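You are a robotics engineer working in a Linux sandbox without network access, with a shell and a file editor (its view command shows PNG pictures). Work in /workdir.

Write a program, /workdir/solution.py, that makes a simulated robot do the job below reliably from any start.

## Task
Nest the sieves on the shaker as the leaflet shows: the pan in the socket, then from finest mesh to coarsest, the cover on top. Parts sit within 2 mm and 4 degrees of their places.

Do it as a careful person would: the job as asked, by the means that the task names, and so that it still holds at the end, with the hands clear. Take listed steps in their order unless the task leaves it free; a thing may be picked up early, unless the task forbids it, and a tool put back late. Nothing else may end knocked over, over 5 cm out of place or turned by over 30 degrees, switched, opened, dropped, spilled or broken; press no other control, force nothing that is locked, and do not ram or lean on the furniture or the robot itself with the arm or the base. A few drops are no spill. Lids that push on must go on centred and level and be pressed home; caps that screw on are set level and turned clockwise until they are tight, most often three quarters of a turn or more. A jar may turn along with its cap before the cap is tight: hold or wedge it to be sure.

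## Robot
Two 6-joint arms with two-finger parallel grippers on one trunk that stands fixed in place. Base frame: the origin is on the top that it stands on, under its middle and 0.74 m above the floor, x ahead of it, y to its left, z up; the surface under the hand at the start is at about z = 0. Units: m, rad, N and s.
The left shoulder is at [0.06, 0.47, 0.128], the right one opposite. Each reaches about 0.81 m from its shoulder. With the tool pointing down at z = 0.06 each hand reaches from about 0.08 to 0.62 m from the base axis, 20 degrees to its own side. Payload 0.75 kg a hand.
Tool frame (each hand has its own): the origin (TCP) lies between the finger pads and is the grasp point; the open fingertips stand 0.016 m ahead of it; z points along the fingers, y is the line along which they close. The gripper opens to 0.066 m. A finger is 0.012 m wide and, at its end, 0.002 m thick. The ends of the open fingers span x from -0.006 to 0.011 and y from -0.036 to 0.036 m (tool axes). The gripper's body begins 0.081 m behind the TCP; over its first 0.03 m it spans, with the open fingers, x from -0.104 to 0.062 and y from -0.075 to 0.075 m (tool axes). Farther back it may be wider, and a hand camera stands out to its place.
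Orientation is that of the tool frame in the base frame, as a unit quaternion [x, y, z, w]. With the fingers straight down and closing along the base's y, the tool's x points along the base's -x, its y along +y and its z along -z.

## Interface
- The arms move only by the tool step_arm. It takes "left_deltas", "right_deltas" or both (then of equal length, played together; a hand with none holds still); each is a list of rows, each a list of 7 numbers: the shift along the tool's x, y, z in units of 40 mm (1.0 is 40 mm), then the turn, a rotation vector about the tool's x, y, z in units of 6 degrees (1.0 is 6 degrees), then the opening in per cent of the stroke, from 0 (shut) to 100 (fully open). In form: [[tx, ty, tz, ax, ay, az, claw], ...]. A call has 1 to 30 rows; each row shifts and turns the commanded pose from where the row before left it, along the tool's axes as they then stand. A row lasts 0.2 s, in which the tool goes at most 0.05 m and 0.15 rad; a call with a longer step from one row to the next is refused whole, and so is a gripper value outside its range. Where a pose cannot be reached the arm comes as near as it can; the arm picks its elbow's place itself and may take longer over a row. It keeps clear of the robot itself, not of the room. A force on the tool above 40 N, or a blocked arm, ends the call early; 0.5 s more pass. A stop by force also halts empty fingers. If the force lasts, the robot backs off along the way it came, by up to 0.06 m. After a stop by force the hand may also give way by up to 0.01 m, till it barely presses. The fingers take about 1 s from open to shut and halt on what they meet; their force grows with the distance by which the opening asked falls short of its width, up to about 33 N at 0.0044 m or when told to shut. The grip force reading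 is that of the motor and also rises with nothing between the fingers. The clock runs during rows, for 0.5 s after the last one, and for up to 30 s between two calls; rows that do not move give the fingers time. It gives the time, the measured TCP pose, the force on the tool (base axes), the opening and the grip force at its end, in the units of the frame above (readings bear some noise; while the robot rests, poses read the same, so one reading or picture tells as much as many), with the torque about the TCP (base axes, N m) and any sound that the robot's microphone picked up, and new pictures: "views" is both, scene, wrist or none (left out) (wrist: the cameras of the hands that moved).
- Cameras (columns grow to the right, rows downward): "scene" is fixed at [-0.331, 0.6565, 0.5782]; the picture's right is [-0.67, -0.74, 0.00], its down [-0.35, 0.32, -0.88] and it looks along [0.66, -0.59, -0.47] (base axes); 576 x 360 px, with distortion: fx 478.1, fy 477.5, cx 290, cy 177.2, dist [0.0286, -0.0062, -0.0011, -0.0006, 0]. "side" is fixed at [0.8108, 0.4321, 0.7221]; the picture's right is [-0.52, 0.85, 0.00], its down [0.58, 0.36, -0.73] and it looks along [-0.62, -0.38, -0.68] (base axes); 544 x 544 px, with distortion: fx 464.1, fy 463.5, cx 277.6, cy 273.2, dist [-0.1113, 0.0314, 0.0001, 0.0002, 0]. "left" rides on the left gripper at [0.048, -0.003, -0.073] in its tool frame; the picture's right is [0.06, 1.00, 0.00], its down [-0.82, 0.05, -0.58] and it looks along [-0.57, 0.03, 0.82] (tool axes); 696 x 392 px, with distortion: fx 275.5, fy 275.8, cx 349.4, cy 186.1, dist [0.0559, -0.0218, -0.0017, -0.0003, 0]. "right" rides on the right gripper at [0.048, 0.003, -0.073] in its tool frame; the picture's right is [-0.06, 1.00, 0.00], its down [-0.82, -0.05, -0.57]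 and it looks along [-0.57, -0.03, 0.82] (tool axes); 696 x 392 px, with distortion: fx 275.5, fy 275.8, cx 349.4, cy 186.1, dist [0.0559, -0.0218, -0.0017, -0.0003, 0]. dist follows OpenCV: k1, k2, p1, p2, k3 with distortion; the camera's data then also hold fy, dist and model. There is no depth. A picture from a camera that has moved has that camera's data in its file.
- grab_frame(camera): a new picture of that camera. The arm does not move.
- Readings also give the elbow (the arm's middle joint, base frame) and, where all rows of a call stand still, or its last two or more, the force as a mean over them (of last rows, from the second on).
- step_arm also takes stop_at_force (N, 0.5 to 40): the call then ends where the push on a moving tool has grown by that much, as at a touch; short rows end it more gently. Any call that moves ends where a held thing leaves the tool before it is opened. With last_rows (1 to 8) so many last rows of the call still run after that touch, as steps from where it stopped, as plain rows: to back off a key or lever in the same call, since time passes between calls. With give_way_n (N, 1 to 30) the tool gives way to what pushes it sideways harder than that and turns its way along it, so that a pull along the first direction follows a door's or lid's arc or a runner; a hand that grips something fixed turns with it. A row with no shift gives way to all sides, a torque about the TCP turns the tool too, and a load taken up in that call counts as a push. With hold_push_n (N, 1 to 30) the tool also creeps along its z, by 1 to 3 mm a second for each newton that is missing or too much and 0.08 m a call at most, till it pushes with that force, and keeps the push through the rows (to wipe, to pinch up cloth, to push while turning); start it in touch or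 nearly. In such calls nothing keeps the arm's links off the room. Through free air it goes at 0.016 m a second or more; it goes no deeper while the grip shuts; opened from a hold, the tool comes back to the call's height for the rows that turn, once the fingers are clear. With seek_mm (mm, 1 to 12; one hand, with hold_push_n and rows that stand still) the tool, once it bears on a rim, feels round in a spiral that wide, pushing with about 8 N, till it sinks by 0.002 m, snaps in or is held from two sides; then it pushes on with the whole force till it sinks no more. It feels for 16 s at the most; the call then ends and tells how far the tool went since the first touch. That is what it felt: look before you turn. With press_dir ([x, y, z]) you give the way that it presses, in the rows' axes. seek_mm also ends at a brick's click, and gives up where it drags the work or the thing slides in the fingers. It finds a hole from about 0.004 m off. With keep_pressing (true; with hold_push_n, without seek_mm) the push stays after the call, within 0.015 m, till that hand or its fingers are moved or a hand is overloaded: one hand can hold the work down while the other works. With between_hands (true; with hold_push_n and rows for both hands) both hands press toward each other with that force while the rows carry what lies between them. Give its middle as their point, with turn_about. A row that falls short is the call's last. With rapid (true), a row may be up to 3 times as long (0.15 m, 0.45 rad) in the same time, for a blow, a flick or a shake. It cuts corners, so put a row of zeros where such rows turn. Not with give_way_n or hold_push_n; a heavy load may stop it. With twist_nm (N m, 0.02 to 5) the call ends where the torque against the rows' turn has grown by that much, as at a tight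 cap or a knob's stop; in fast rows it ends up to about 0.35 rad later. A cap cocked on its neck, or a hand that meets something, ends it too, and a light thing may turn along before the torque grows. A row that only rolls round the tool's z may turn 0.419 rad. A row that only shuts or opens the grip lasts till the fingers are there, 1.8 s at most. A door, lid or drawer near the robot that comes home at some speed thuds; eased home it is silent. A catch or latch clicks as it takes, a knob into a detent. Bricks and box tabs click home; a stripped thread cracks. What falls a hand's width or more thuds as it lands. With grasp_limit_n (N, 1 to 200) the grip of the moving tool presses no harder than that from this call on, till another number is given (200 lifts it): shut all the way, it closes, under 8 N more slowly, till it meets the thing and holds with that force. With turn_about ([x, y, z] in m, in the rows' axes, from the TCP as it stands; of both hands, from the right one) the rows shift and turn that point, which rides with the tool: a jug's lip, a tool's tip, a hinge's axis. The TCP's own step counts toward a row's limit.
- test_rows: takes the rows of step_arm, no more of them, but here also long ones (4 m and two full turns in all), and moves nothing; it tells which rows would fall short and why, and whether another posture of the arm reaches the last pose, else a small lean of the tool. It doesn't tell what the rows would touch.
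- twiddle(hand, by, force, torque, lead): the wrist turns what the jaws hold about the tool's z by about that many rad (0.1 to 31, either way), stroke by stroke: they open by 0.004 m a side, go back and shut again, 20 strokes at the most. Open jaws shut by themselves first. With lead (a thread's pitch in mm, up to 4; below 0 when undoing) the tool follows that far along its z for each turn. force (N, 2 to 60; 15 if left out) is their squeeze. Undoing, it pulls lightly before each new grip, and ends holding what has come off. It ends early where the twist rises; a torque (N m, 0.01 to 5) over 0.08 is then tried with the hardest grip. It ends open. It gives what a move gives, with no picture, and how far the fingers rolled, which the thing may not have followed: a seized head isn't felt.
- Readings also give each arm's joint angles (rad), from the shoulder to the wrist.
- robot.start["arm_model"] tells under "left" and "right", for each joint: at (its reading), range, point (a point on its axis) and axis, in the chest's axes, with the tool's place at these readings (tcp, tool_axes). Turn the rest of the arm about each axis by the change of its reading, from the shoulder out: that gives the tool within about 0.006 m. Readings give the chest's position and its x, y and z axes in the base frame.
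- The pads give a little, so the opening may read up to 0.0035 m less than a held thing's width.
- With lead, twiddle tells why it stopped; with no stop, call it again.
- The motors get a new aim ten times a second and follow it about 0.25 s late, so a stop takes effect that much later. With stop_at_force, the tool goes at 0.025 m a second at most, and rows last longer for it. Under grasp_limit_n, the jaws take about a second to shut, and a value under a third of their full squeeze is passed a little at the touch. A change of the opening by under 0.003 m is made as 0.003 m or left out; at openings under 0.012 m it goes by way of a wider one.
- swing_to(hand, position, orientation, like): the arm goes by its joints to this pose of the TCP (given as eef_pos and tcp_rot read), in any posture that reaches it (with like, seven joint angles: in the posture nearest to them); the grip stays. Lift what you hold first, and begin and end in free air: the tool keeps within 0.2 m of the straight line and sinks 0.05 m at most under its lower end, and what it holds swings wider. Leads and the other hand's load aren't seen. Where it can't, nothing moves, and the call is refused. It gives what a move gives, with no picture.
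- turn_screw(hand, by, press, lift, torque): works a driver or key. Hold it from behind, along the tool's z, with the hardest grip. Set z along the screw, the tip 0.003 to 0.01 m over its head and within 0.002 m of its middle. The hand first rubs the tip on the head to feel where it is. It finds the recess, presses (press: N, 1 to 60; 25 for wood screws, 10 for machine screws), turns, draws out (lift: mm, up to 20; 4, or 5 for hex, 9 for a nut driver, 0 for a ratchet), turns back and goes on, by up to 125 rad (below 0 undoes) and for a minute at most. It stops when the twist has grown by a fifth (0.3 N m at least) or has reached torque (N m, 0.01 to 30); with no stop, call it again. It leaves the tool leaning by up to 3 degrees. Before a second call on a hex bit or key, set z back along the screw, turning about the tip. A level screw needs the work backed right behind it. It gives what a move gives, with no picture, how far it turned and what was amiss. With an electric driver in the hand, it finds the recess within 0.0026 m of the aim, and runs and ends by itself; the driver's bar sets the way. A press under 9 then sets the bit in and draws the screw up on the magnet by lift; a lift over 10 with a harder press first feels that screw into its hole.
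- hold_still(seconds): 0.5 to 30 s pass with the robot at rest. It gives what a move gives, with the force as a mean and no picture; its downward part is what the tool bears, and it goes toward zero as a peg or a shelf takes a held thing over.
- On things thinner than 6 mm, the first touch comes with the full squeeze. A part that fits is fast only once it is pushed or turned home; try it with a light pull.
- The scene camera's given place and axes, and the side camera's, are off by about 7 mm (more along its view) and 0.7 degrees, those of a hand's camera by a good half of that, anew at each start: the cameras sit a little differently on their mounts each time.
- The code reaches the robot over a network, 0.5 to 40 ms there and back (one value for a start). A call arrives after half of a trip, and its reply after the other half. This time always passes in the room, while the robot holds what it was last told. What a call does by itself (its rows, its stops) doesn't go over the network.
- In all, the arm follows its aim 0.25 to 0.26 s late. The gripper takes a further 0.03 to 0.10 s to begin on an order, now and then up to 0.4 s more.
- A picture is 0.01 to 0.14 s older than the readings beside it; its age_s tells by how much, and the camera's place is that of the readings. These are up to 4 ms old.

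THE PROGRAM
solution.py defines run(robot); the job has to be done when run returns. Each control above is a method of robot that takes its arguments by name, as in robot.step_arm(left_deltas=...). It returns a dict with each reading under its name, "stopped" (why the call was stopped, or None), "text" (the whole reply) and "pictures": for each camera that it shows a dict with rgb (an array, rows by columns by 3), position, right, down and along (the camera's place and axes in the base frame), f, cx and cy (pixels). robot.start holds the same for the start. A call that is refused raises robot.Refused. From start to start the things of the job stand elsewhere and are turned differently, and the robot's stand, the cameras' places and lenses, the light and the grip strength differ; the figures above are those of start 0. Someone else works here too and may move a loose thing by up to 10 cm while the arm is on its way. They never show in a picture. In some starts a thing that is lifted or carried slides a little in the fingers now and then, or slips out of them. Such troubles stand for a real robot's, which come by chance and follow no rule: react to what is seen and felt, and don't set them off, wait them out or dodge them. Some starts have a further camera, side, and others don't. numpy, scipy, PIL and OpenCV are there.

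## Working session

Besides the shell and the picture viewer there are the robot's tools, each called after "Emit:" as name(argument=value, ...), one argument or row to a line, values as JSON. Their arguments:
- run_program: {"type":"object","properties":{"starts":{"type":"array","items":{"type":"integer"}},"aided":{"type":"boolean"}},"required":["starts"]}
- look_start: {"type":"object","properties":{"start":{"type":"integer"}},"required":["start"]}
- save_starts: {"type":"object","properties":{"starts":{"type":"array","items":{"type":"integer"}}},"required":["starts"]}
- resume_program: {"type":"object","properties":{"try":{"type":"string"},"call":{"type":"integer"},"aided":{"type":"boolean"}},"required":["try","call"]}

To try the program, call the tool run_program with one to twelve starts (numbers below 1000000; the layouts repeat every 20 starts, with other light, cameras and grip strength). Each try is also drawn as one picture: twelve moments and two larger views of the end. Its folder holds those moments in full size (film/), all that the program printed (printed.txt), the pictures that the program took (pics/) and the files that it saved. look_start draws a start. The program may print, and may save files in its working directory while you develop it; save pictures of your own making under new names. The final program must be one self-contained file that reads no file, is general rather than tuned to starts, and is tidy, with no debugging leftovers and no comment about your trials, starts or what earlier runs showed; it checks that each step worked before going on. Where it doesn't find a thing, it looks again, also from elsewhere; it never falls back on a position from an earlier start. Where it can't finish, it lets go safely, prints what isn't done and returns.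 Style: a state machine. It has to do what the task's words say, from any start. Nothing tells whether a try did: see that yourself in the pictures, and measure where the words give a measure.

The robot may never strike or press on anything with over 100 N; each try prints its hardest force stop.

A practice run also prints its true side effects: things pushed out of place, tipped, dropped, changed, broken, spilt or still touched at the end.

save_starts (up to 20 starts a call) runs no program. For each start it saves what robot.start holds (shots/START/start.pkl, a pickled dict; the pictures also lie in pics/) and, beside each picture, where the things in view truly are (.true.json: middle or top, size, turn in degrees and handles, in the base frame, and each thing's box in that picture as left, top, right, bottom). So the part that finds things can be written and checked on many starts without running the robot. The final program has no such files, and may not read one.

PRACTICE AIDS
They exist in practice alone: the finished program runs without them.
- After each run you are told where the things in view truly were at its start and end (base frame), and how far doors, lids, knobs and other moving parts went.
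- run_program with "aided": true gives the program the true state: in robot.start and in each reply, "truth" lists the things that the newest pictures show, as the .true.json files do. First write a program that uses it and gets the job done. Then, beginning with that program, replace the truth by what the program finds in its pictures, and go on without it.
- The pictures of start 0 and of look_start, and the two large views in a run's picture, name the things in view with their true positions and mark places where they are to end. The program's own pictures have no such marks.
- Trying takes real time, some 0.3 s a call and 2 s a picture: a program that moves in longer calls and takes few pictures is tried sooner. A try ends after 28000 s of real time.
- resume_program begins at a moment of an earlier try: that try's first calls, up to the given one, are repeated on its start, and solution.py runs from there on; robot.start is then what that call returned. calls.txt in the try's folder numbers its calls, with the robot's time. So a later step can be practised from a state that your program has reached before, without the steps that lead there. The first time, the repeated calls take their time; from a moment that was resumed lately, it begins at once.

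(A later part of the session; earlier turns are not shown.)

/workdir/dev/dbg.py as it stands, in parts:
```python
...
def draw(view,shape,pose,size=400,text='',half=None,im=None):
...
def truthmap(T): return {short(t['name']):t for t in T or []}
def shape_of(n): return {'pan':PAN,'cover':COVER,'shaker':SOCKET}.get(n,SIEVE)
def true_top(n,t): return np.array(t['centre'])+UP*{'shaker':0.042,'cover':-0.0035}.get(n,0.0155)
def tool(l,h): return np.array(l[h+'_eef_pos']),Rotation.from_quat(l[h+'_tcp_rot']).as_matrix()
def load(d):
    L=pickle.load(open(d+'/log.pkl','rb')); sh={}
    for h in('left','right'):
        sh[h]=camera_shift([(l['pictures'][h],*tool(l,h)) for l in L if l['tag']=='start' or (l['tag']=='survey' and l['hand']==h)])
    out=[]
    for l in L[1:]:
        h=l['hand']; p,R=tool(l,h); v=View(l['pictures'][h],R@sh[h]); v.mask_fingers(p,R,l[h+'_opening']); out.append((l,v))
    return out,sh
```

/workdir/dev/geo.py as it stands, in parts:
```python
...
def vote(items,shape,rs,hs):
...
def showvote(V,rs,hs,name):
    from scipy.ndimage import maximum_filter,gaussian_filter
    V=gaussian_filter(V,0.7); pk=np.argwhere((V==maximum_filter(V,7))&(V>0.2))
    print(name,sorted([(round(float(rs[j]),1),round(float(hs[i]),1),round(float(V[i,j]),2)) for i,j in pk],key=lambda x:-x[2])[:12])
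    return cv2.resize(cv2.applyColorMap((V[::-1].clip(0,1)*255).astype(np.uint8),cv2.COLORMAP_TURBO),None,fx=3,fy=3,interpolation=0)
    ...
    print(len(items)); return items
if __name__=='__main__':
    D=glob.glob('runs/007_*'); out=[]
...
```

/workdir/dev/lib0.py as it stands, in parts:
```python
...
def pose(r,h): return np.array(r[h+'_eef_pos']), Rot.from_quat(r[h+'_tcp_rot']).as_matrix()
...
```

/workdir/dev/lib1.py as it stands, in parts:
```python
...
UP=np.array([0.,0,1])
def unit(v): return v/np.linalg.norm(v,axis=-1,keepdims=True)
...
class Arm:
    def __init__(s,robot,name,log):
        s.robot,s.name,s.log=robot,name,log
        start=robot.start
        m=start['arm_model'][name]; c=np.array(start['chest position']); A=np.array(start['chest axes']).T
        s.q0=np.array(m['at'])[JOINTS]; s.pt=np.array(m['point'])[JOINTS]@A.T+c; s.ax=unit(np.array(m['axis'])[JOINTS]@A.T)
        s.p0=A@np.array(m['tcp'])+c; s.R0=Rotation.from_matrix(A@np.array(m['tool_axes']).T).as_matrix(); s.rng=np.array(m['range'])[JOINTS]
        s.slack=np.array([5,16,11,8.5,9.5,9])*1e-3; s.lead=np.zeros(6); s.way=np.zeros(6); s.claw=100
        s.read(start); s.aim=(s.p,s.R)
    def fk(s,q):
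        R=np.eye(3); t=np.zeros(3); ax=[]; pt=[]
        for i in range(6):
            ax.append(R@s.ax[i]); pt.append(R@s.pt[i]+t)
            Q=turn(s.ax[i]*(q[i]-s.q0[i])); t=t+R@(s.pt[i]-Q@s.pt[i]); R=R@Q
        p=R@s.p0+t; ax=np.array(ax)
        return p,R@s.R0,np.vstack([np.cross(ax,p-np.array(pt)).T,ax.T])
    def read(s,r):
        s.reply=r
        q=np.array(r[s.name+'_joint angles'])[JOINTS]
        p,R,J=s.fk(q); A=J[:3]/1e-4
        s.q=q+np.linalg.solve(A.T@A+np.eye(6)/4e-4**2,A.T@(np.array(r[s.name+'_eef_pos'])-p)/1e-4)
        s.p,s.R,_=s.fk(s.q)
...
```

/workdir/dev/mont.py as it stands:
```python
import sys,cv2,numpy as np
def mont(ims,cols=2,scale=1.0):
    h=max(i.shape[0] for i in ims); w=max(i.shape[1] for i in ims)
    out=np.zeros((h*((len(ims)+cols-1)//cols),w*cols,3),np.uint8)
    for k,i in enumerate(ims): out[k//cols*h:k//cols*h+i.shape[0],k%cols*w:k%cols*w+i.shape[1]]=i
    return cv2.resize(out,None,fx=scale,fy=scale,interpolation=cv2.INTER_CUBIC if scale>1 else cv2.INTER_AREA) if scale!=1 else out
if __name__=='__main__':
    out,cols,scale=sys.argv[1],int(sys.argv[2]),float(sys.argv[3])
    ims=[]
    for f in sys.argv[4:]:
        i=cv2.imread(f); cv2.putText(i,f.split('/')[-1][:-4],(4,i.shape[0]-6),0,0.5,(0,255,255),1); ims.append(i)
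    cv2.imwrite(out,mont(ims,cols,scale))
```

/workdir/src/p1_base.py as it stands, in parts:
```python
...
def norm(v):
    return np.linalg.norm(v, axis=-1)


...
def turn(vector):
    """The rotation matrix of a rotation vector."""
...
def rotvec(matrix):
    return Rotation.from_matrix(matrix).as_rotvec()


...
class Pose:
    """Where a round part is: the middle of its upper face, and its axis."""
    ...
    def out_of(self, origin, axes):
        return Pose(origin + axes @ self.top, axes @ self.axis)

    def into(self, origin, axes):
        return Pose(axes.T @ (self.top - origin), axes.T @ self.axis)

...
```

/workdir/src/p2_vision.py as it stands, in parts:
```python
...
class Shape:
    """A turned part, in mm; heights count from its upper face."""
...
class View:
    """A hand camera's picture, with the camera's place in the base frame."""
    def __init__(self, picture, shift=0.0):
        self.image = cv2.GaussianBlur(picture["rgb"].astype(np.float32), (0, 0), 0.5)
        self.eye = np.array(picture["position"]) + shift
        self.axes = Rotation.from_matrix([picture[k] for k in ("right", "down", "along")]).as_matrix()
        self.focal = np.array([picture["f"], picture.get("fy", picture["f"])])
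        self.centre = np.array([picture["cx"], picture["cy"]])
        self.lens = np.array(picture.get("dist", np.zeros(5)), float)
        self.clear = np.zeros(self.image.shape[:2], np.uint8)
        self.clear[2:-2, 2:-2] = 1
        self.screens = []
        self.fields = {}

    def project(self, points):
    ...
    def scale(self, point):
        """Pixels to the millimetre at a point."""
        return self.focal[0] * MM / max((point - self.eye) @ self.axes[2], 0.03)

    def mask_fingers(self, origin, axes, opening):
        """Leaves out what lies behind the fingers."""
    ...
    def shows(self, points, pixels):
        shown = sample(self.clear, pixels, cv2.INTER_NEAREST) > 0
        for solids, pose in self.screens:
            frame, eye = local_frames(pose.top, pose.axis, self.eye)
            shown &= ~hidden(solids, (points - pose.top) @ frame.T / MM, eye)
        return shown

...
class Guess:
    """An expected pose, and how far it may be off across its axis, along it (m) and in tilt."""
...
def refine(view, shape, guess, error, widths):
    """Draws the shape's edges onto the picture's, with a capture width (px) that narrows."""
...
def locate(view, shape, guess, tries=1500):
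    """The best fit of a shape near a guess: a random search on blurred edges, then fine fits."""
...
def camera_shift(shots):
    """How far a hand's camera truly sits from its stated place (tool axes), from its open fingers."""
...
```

View /workdir/tmp/a.png

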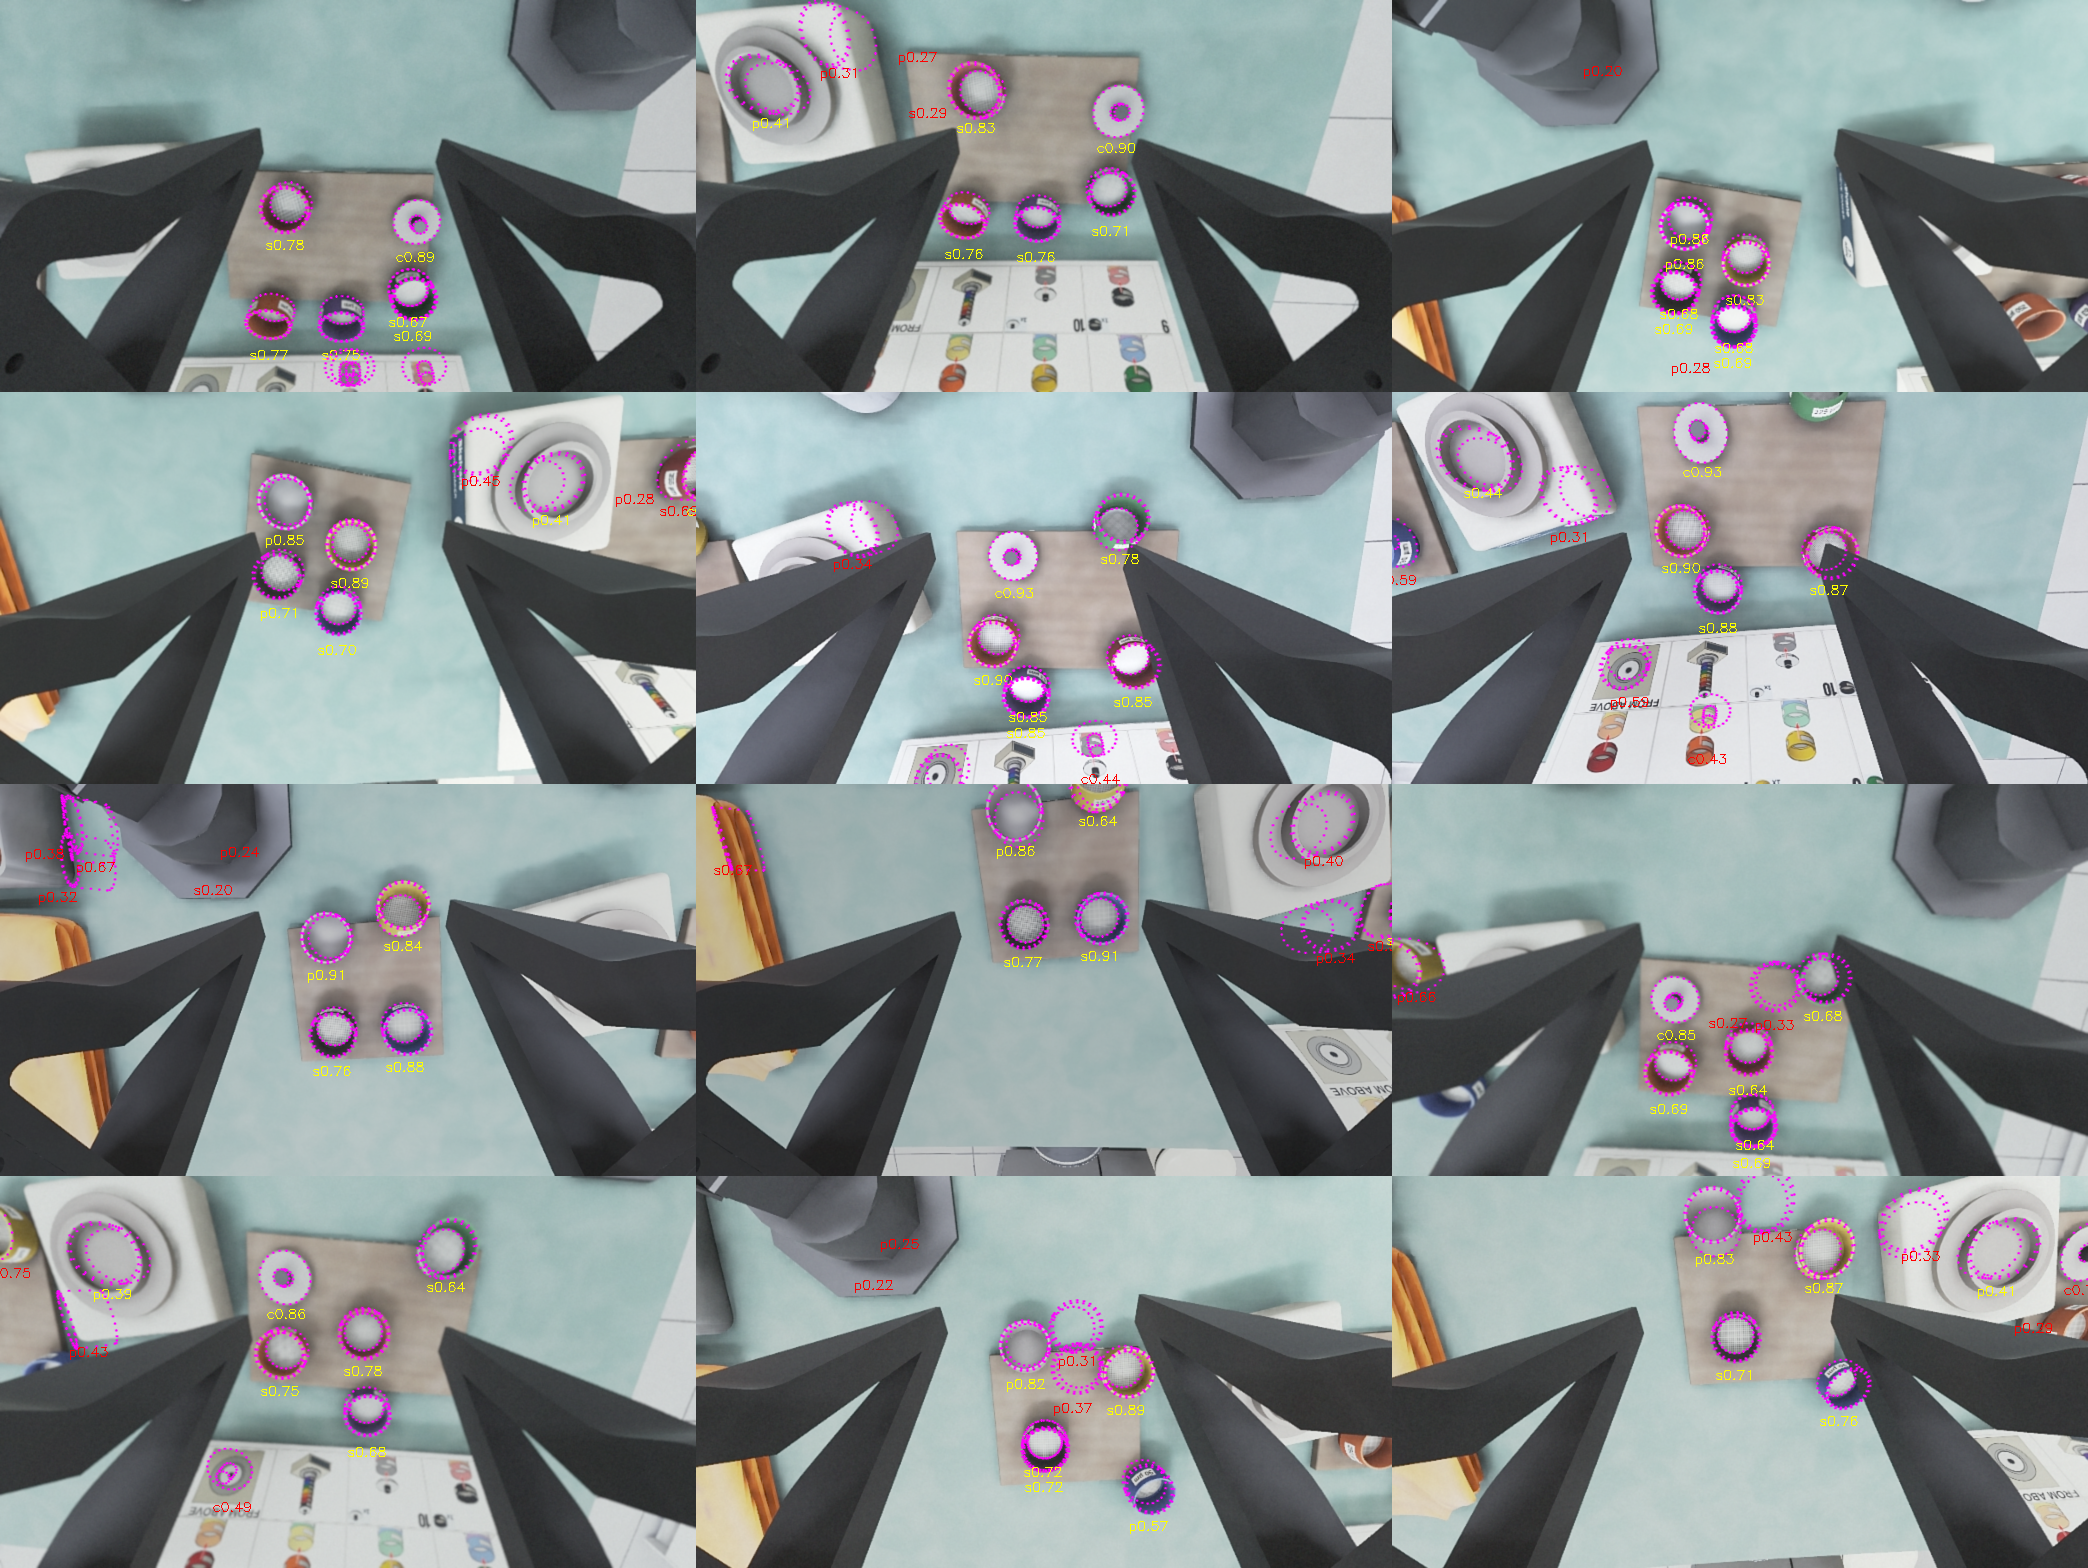

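```bash
cd /workdir; cat > dev/t4.py <<'E'
exec(open('/workdir/dev/dbg.py').read())
obs=[]
for s in (2,6,9,13,16,18):
    D,sh=load(f'runs/007_start{s}')
    for i,(l,v) in enumerate(D):
        for n,t in truthmap(l['truth']).items():
            if n in('board','leaflet','shaker') or t['tilt']>0 or t['centre'][2]<0.02: continue
            c=true_top(n,t); d=norm(c-v.eye)
            if not v.shows(c[None],v.project(c[None]))[0] or d>0.38 or unit(v.eye-c)[2]<0.6: continue
            f=locate(v,shape_of(n),Guess(Pose(c,UP),0.004+0.03*d,0.008,3*DEG))
            if f.match>0.6 and f.shown>0.7: obs.append(dict(s=s,h=l['hand'],i=i,tag=l['tag'],n=n,q=l['q'],top=f.pose.top,axis=f.pose.axis,true=c,eye=v.eye,m=f.match))
pickle.dump(obs,open('tmp/obs.pkl','wb')); print(len(obs))
E
python3 dev/t4.py
cat > dev/t5.py <<'E'
import pickle,numpy as np,types
exec(open('/workdir/dev/lib1.py').read())
np.set_printoptions(precision=2,suppress=True,linewidth=200)
obs=pickle.load(open('tmp/obs.pkl','rb'))
for s in (2,6,9,13,16,18):
    st=pickle.load(open(f'runs/007_start{s}/log.pkl','rb'))[0]
    for h in('left','right'):
        a=Arm(types.SimpleNamespace(start=st),h,[]); A=[];b=[];O=[o for o in obs if o['s']==s and o['h']==h]
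        for o in O:
            p,R,J=a.fk(o['q']); Jp=J[:3]+np.cross(J[3:].T,o['top']-p).T; Ja=np.cross(J[3:].T,o['axis']).T[:2]
            ray=unit(o['top']-o['eye']); d=np.linalg.norm(o['top']-o['eye'])
            W=(np.eye(3)-np.outer(ray,ray))/0.0007+np.outer(ray,ray)/(0.02*d)
            A+=[W@Jp,Ja/0.03]; b+=[W@(o['true']-o['top']),-o['axis'][:2]/0.03]; o['J']=(Jp,Ja,ray)
        A=np.vstack(A); b=np.concatenate(b); x=np.linalg.solve(A.T@A+np.eye(6)/0.03**2,A.T@b)
        r=np.array([o['true']-o['top']-o['J'][0]@x for o in O])*1000; ray=np.array([o['J'][2] for o in O]); al=(r*ray).sum(1); lat=np.linalg.norm(r-al[:,None]*ray,axis=1)
        ta=np.degrees([o['axis'][:2]+o['J'][1]@x for o in O]); close=np.array([o['tag'][-1]=='2' and o['tag'][:-1]==o['n'] for o in O])
        print(s,h,len(O),'dq deg',np.degrees(x),'lat rms %.1f along %.1f±%.1f'%(np.sqrt((lat**2).mean()),al.mean(),al.std()),'tilt res',ta.std(0),'close',ta[close].ravel())
E
python3 dev/t5.py
```

```text
138
2 left 10 dq deg [ 0.7  -1.19  1.1  -0.14 -2.21 -2.72] lat rms 1.1 along -0.8±2.6 tilt res [1.13 0.57] close [ 0.37 -0.17  0.51 -0.29]
2 right 17 dq deg [-0.51 -0.13 -0.2   1.55  0.21 -1.11] lat rms 0.7 along -1.4±2.2 tilt res [0.33 0.31] close [-0.28 -0.28  0.07 -0.02  0.45  0.25]
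6 left 8 dq deg [-0.14 -0.13 -0.02  0.34  0.1  -5.92] lat rms 0.5 along -0.8±0.6 tilt res [0.53 0.38] close [ 0.12 -0.84  0.48 -0.33]
6 right 14 dq deg [-0.09  0.6  -1.18 -1.07  2.31 -1.67] lat rms 1.1 along -0.4±2.7 tilt res [0.98 0.78] close [-1.06  0.04  2.68  3.   -0.    0.67]
9 left 14 dq deg [ 0.2  -0.46 -0.09  0.99 -0.46  1.22] lat rms 1.1 along 1.0±1.9 tilt res [0.49 0.19] close [-0.02 -0.62 -0.02 -0.17]
9 right 8 dq deg [ 0.33 -0.08 -0.46  0.94 -0.34 -0.16] lat rms 1.1 along -1.8±2.4 tilt res [0.27 0.44] close []
13 left 13 dq deg [-0.33  0.37 -0.67 -0.09  1.44  2.02] lat rms 0.7 along -0.6±1.3 tilt res [0.33 0.52] close [-0.02 -0.23 -0.16  0.18]
13 right 5 dq deg [-0.29  0.35 -0.38 -0.49  1.11  0.89] lat rms 1.2 along -2.3±2.4 tilt res [0.35 0.93] close []
16 left 8 dq deg [-2.16 -0.63  0.2   2.7   2.23  1.01] lat rms 0.8 along -1.6±1.2 tilt res [0.37 0.53] close [-1.3  -0.62 -0.85 -0.57]
16 right 12 dq deg [-1.2  -0.25  0.08  1.24  1.59  0.49] lat rms 2.6 along -2.1±2.6 tilt res [1.08 0.44] close [-0.63 -0.6  -0.89  0.55]
18 left 19 dq deg [ 0.55 -0.2  -0.3   0.39 -0.33  1.37] lat rms 0.7 along 0.8±1.2 tilt res [0.55 0.5 ] close [ 0.19 -0.52  0.35 -0.37]
18 right 10 dq deg [ 0.9   0.87 -1.1  -3.5   1.21 -0.79] lat rms 1.8 along -3.9±3.4 tilt res [1.52 1.09] close [0.59 0.34]
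```

```bash
cd /workdir; cat > src/p4_arm.py <<'E'

# ---------------------------------------------------------------- the arms

class Chain:
    """An arm's kinematics: waist, shoulder, elbow and a three-joint wrist."""

    def __init__(self, start, name):
        model, real = start["arm_model"][name], [0, 1, 3, 4, 5, 6]
        chest, chest_axes = np.array(start["chest position"]), np.array(start["chest axes"])
        self.points = np.array(model["point"])[real] @ chest_axes + chest
        self.axes = unit(np.array(model["axis"])[real] @ chest_axes)
        self.tcp = np.array(model["tcp"]) @ chest_axes + chest
        self.tool = Rotation.from_matrix((np.array(model["tool_axes"]) @ chest_axes).T).as_matrix()
        self.limits = np.array(model["range"])[real].T
        self.tcp, self.tool, self.points, self.axes = self.links(-np.array(model["at"])[real])
        self.shoulder = self.points[1]
        self.signs = np.sign(self.axes.sum(1))
        upper, lower = self.points[2] - self.shoulder, self.points[4] - self.points[2]
        self.lengths = norm(upper), norm(lower)
        self.crooks = np.arctan2(upper[0], upper[2]), np.arctan2(lower[0], lower[2])
        self.wrist = self.tool.T @ (self.points[4] - self.tcp)

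    def links(self, joints):
        """The tool's place and axes, and each joint's point and axis."""
        rotation, shift, points, axes = np.eye(3), np.zeros(3), [], []
        for angle, point, axis in zip(joints, self.points, self.axes):
            points.append(rotation @ point + shift)
            axes.append(rotation @ axis)
            rotation = rotation @ turn(axis * angle)
            shift = points[-1] - rotation @ point
        return rotation @ self.tcp + shift, rotation @ self.tool, np.array(points), np.array(axes)

    def pose(self, joints):
        return self.links(joints)[:2]

    def solve(self, origin, axes):
        """The joints for a tool pose, elbow up; out of reach, the arm is stretched toward it."""
        x, y, z = origin + axes @ self.wrist - self.shoulder
        a, b = self.lengths
        bend = np.arccos(np.clip((x * x + y * y + z * z - a * a - b * b) / (2 * a * b), -1, 1))
        waist = np.arctan2(y, x)
        lift = np.arctan2(np.hypot(x, y), z) - np.arctan2(b * np.sin(bend), a + b * np.cos(bend)) - self.crooks[0]
        elbow = bend + self.crooks[0] - self.crooks[1]
        rest = (turn(UP * waist) @ turn([0, lift + elbow, 0])).T @ axes @ self.tool.T
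        return self.signs * [waist, lift, elbow, np.arctan2(rest[1, 2], rest[0, 2]),
                             np.arccos(np.clip(rest[2, 2], -1, 1)), np.arctan2(rest[2, 1], -rest[2, 0])]

    def ease(self, joints):
        """How far (rad) a posture is from joint limits, a stretched arm and a straight wrist."""
        x, y, _ = self.links(joints)[2][4] - self.shoulder
        bend = abs(joints[2]) - self.crooks[0] + self.crooks[1]
        return min((joints - self.limits[0]).min(), (self.limits[1] - joints).min(), bend - 0.2,
                   abs(joints[4]) - 0.15, 2.0 - abs(joints[3]), 1.9 - abs(joints[0]), 5 * (np.hypot(x, y) - 0.09))

    def heading(self, point):
        return np.arctan2(point[1] - self.shoulder[1], point[0] - self.shoulder[0])


class Interrupted(Exception):
    """A move ended early."""


class Arm:
    """One arm. Its poses are in the true base frame, as far as the joints' offsets are known."""

    def __init__(self, robot, name):
        self.robot, self.name, self.chain = robot, name, Chain(robot.start, name)
        self.side = 1 if name == "left" else -1
        self.offsets = np.zeros(6)
        self.claw = 100.0
        self.note(robot.start)
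        self.aim = self.chain.pose(self.read)
        camera = View(robot.start["pictures"][name])
        self.mount = self.aim[1].T @ (camera.eye - self.aim[0]), camera.axes @ self.aim[1]
        self.shift = np.zeros(3)

    def note(self, reply):
        self.read = self.chain.solve(np.array(reply[self.name + "_eef_pos"]),
                                     Rotation.from_quat(reply[self.name + "_tcp_rot"]).as_matrix())
        self.opening = reply[self.name + "_opening"]

    @property
    def joints(self):
        return self.read + self.offsets

    @property
    def pose(self):
        return self.chain.pose(self.joints)

    def shoot(self):
        """A picture of the hand's camera, and the joints as they read for it."""
        picture = self.robot.grab_frame(camera=self.name)["pictures"][self.name]
        axes = np.array([picture[k] for k in ("right", "down", "along")]).T @ self.mount[1]
        self.read = self.chain.solve(picture["position"] - axes @ self.mount[0], axes)
        return picture, self.read, self.opening

    def view(self, shot=None):
        picture, read, opening = shot or self.shoot()
        origin, axes = self.chain.pose(read + self.offsets)
        view = View(picture)
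        view.eye, view.axes = origin + axes @ (self.mount[0] + self.shift), self.mount[1] @ axes.T
        view.arm, view.read, view.tool = self, read, (origin, axes)
        view.mask_fingers(origin, axes, opening)
        return view

    def play(self, aims):
        """Sends the commanded pose through a list of poses, as the motors reckon them."""
        rows = []
        for origin, axes in aims:
            start, start_axes = self.aim
            spin = rotvec(start_axes.T @ axes)
            count = int(max(norm(origin - start) / 0.045, norm(spin) / 0.13)) + 1
            for i in range(count):
                shift = (start_axes @ turn(spin * i / count)).T @ (origin - start) / count
                rows.append([*(shift / 0.04).tolist(), *(spin / count / (6 * DEG)).tolist(), self.claw])
            self.aim = origin, axes
        for first in range(0, len(rows), 30):
            reply = self.robot.step_arm(**{self.name + "_deltas": rows[first:first + 30]})
            self.note(reply)
            if reply["stopped"]:
                self.aim = self.chain.pose(self.read)
                raise Interrupted(reply["stopped"])

    def travel(self, postures):
        """Goes through postures, each leg straight in the joints, eased at its ends."""
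        aims, here = [], self.chain.solve(*self.aim)
        for posture in postures:
            leg = posture - self.offsets - here
            length = norm(self.chain.pose(here + leg)[0] - self.chain.pose(here)[0])
            share = np.linspace(0, 1, int(max(length / 0.025, norm(leg) / 0.1)) + 3)[1:]
            aims += [self.chain.pose(here + leg * s) for s in 0.5 * share + 0.25 * (1 - np.cos(np.pi * share))]
            here = here + leg
        self.play(aims)

    def nudge(self, shift, spin=np.zeros(3)):
        """Shifts the command, and turns it about the tool point."""
        count = int(max(norm(shift) / 0.008, norm(spin) / 0.03)) + 1
        origin, axes = self.aim
        self.play([(origin + shift * s, turn(spin * s) @ axes) for s in np.linspace(0, 1, count + 1)[1:]])

    def set_claw(self, opening):
        self.claw = float(100 * opening / FULL_OPENING)
        self.play([self.aim] * 2)


# ---------------------------------------------------------------- what has been seen

@dataclass
class Sighting:
    arm: Arm
    read: np.ndarray    # the joints as they read
    seen: Pose          # in the tool frame
    track: int          # the same for as long as the thing has not moved
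    upright: bool

    @property
    def pose(self):
        return self.seen.out_of(*self.arm.chain.pose(self.read + self.arm.offsets))


class World:
    """Where things were last seen. Things seen twice, or standing level, calibrate the arms."""

    OFFSET_DOUBT = np.array([1.0, 0.7, 0.8, 2.0, 2.0, 3.0]) * DEG

    def __init__(self, arms):
        self.arms, self.sightings, self.latest = arms, [], {}

    def where(self, name):
        return self.latest[name].pose

    def forget(self, name):
        self.latest.pop(name, None)

    def record(self, name, view, pose, same_within):
        last = self.latest.get(name)
        unmoved = last is not None and norm(last.pose.top - pose.top) < same_within
        self.latest[name] = Sighting(view.arm, view.read, pose.into(*view.tool),
                                     last.track if unmoved else len(self.sightings), pose.axis[2] > np.cos(8 * DEG))
        self.sightings.append(self.latest[name])

    def calibrate(self):
        """Robust least squares for the joints' offsets, with each track's place as an unknown."""
        tracks = sorted({s.track for s in self.sightings})
        size = 12 + 3 * len(tracks)
        rows, sides = [], []
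        for s in self.sightings:
            origin, axes, points, hinges = s.arm.chain.links(s.read + s.arm.offsets)
            pose, ray = s.seen.out_of(origin, axes), axes @ (s.seen.top - s.arm.mount[0])
            column, place, distance = 6 * self.arms.index(s.arm), 12 + 3 * tracks.index(s.track), norm(ray)
            row = np.zeros((5, size))
            row[:3, column:column + 6] = np.cross(hinges, pose.top - points).T
            row[:3, place:place + 3] = -np.eye(3)
            row[3:, column:column + 6] = np.cross(hinges, pose.axis).T[:2]
            depth, weight = np.outer(ray, ray) / distance ** 2, np.zeros((5, 5))
            weight[:3, :3] = (np.eye(3) - depth) / (MM + 0.002 * distance) + depth / (MM + 0.04 * distance ** 2)
            weight[3:, 3:] = np.eye(2) * s.upright / ((0.6 + 3 * distance) * DEG)
            rows.append(weight @ row)
            sides.append(weight @ (row[:, column:column + 6] @ s.arm.offsets - np.r_[pose.top, pose.axis[:2]]))
        if not rows:
            return
        rows, sides = np.array(rows), np.array(sides)
        prior = np.diag(np.r_[np.tile(self.OFFSET_DOUBT, 2) ** -2.0, np.full(size - 12, 1e-3)])
        trust = np.ones_like(sides)
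        for _ in range(8):
            weighted = (rows * trust[..., None]).reshape(-1, size)
            solution = np.linalg.solve(weighted.T @ rows.reshape(-1, size) + prior, weighted.T @ sides.ravel())
            misfit = rows @ solution - sides
            trust = np.repeat(1 / (1 + np.stack([norm(misfit[:, :3]), norm(misfit[:, 3:])], 1) ** 2 / 4), (3, 2), 1)
        for i, arm in enumerate(self.arms):
            arm.offsets = solution[6 * i:6 * i + 6]

E
cat > dev/t6.py <<'E'
exec(open('/workdir/dev/dbg.py').read())
import types
def replay(d):
    L=pickle.load(open(d+'/log.pkl','rb')); rb=types.SimpleNamespace(start=L[0]); arms=[Arm(rb,h) for h in('left','right')]; out=[]
    for a in arms:
        h=a.name; a.shift=camera_shift([(l['pictures'][h],*tool(l,h)) for l in L if l['tag']=='start' or (l['tag']=='survey' and l['hand']==h)])
    for l in L[1:]:
        a=arms[l['hand']=='right']; rb.grab_frame=lambda camera:l; a.note(l); r0=a.read; out.append((l,a,a.shoot(),r0))
    return arms,out
if __name__=='__main__':
  items=[]
  for s in (2,6,9,13,16,18):
    arms,D=replay(f'runs/007_start{s}'); W=World(arms)
    if s==2:
        for l,a,sh,r0 in D[::4]: print((r0-np.array(l[a.name+'_joint angles'])[[0,1,3,4,5,6]])*1000,(sh[1]-r0)*1000,(a.chain.pose(r0)[0]-l[a.name+'_eef_pos'])*1000)
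    for k,(l,a,sh,r0) in enumerate(D):
        v=a.view(sh)
        for n,t in truthmap(l['truth']).items():
            if n in('board','leaflet','shaker'): continue
            c=true_top(n,t); d=norm(c-v.eye)
            if not v.shows(c[None],v.project(c[None]))[0] or d>0.38 or unit(v.eye-c)[2]<0.6: continue
            f=locate(v,shape_of(n),Guess(Pose(c,UP),0.004+0.03*d,0.008,(13 if t['tilt'] else 3)*DEG))
            if f.match>0.6 and f.shown>0.7: W.record(n,v,f.pose,0.03)
        W.calibrate()
        if k==3: print(s,'survey',*[np.degrees(a.offsets) for a in arms])
    print(s,'end   ',*[np.degrees(a.offsets) for a in arms])
    for l,a,sh,r0 in D:
        if l['tag'][:6]=='shaker':
            v=a.view(sh); items.append((s,l['tag'],v,true_top('shaker',truthmap(l['truth'])['shaker'])))
  for i in items: i[2].arm=None
  pickle.dump([(s,t,v.__dict__,c) for s,t,v,c in items],open('tmp/sock.pkl','wb'))
E
python3 dev/t6.py
```

```text
[-0.07  0.3  -1.    1.44  0.56 -0.18] [-0.88  0.27  1.73  1.14 -0.64 -0.87] [-0.07 -0.06  0.02]
[ 0.19 -0.01  1.02 -0.79  0.68  0.9 ] [ 0.65  0.85 -1.22 -0.75  1.82  0.81] [ 0.11 -0.06 -0.  ]
[ 0.94  0.24  0.22 -0.74 -0.08  0.62] [-1.17  0.12 -0.73 -0.28 -0.05 -0.1 ] [ 0.04 -0.07 -0.  ]
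[-0.47 -0.07 -1.62 -0.49  3.19 -0.09] [ 0.41  0.58  1.19 -0.91 -3.25  2.02] [ 0.05 -0.11 -0.  ]
[ 0.45  0.19  0.78  1.85 -1.65 -0.81] [ 2.22  1.07 -0.83 -1.98  2.47  2.03] [-0.03 -0.04  0.  ]
2 survey [-0.   -0.15 -0.26 -0.25 -0.86 -2.72] [ 0.   -0.07 -0.03  1.13  0.05 -1.06]
2 end    [ 0.   -0.25  0.24 -0.27 -2.09 -3.08] [ 0.    0.03 -0.35  1.51  0.13 -1.16]
6 survey [-0.   -0.15 -0.23  0.13 -0.33 -5.19] [ 0.    0.1   0.18 -0.74  1.6  -1.76]
6 end    [ 0.   -0.42  0.11  0.38 -0.1  -5.86] [ 0.01 -0.07 -0.42 -0.96  2.42 -1.51]
9 survey [ 0.   -0.28 -0.16  0.76 -0.28  0.4 ] [ 0.   -0.16 -0.13  0.88 -0.47 -1.03]
9 end    [-0.14 -0.17 -0.35  0.86 -0.67  0.92] [-0.1  -0.09 -0.25  0.96 -0.83 -0.52]
13 survey [ 0.   -0.05  0.13 -0.26  1.02  2.07] [ 0.   -0.07  0.11  0.52  0.21  0.9 ]
13 end    [-0.45  0.12 -0.02 -0.    1.15  2.26] [-0.15 -0.05  0.21 -0.38  0.93  1.06]
16 survey [0.   0.08 0.36 2.75 1.49 2.02] [-0.    0.11  0.23  1.66  1.32  0.92]
16 end    [-0.52 -0.49  0.13  3.33  2.28  2.34] [-0.12 -0.01  0.11  1.81  2.12  0.73]
18 survey [ 0.   -0.2  -0.18  0.51 -0.33  0.65] [ 0.03  0.12  0.15 -1.67  1.82 -0.92]
18 end    [ 0.09  0.03 -0.51  0.34 -0.49  0.97] [ 0.42  0.03  0.07 -3.42  0.91 -0.46]
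```

```bash
cd /workdir; ls src dev; cat > dev/t7.py <<'E'
exec(open('/workdir/dev/geo.py').read().split("if __name__")[0])
items=[]
for s,t,d,c in pickle.load(open('tmp/sock.pkl','rb')):
    v=View.__new__(View); v.__dict__=d; items.append((s,t,v,c))
def mk(g):
    ro,ri,rb,hb,hp,rp,hf=g
    return Shape(edges=((ro,0,1,0),(ri,0,1,0),(rb,-hb,0.5,0),(ro,-hp,0.6,0),(rp,-hp,0.6,0),(rb,-hf,0.3,0)),walls=(),solids=((rb,ro,-hp,-hb),(ri,ro,-hb,0)))
g=np.array([36,31.2,29.7,2,10,55,10.])
G=[Guess(Pose(c,UP),0.005,0.003,0.7*DEG) for s,t,v,c in items]
for rnd in range(3):
    F=[locate(i[2],mk(g),q) for i,q in zip(items,G)]
    use=[k for k,f in enumerate(F) if f.shown>0.45]
    def tot(g): return np.mean([refine(items[k][2],mk(g),G[k],F[k].error,(0.8,0.6)).match for k in use])
    b=tot(g)
    for j in range(7):
        for st in (0.8,-0.8,0.4,-0.4,0.2,-0.2):
            h=g.copy(); h[j]+=st; x=tot(h)
            if x>b: b,g=x,h
    print(len(use),g,b)
F=[locate(i[2],mk(g),q) for i,q in zip(items,G)]
ims=[]
for (s,t,v,c),f in zip(items,F):
    if f.shown>0.45: ims.append(draw(v,mk(g),f.pose,380,f'{s} {t} {f.match:.2f} {((f.pose.top-c)*1000).round(1)}',half=v.scale(c)*58))
print(np.mean([(f.pose.top-i[3])*1000 for i,f in zip(items,F)],0))
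cv2.imwrite('tmp/a.png',mont(ims[:20],5))
showvote(vote([(i[2],f.pose) for i,f in zip(items,F) if f.shown>0.45],mk(g),np.arange(24,62,.2),np.arange(-30,4,.2)),np.arange(24,62,.2),np.arange(-30,4,.2),'s')
E
python3 dev/t7.py
```

```text
dev:
an1.py
crop.py
dbg.py
exp2.py
exp3.py
exp4.py
fing.py
fing2.py
geo.py
lib0.py
lib1.py
mont.py
ov.py
ov2.py
show.py
t1.py
t2.py
t3.py
t4.py
t5.py
t6.py

src:
p1_base.py
p2_vision.py
p3_find.py
p4_arm.py
35 [36.4 31.2 29.7  1.4 11.4 54.8 10.6] 0.5529494963455246
35 [36.4 31.2 29.7  1.6 11.8 55.  10.6] 0.63121805710813
35 [36.4 31.2 29.7  1.6 12.  55.2 10.6] 0.6328965581364724
[-1.19 -0.51 -1.58]
s [(29.8, -1.6, 0.45), (29.8, -10.8, 0.4), (36.2, -12.6, 0.39), (31.2, -0.0, 0.38), (55.2, -12.2, 0.33), (35.8, -2.2, 0.31), (36.4, -0.0, 0.3), (34.4, -18.4, 0.21), (32.6, -1.8, 0.21)]
```

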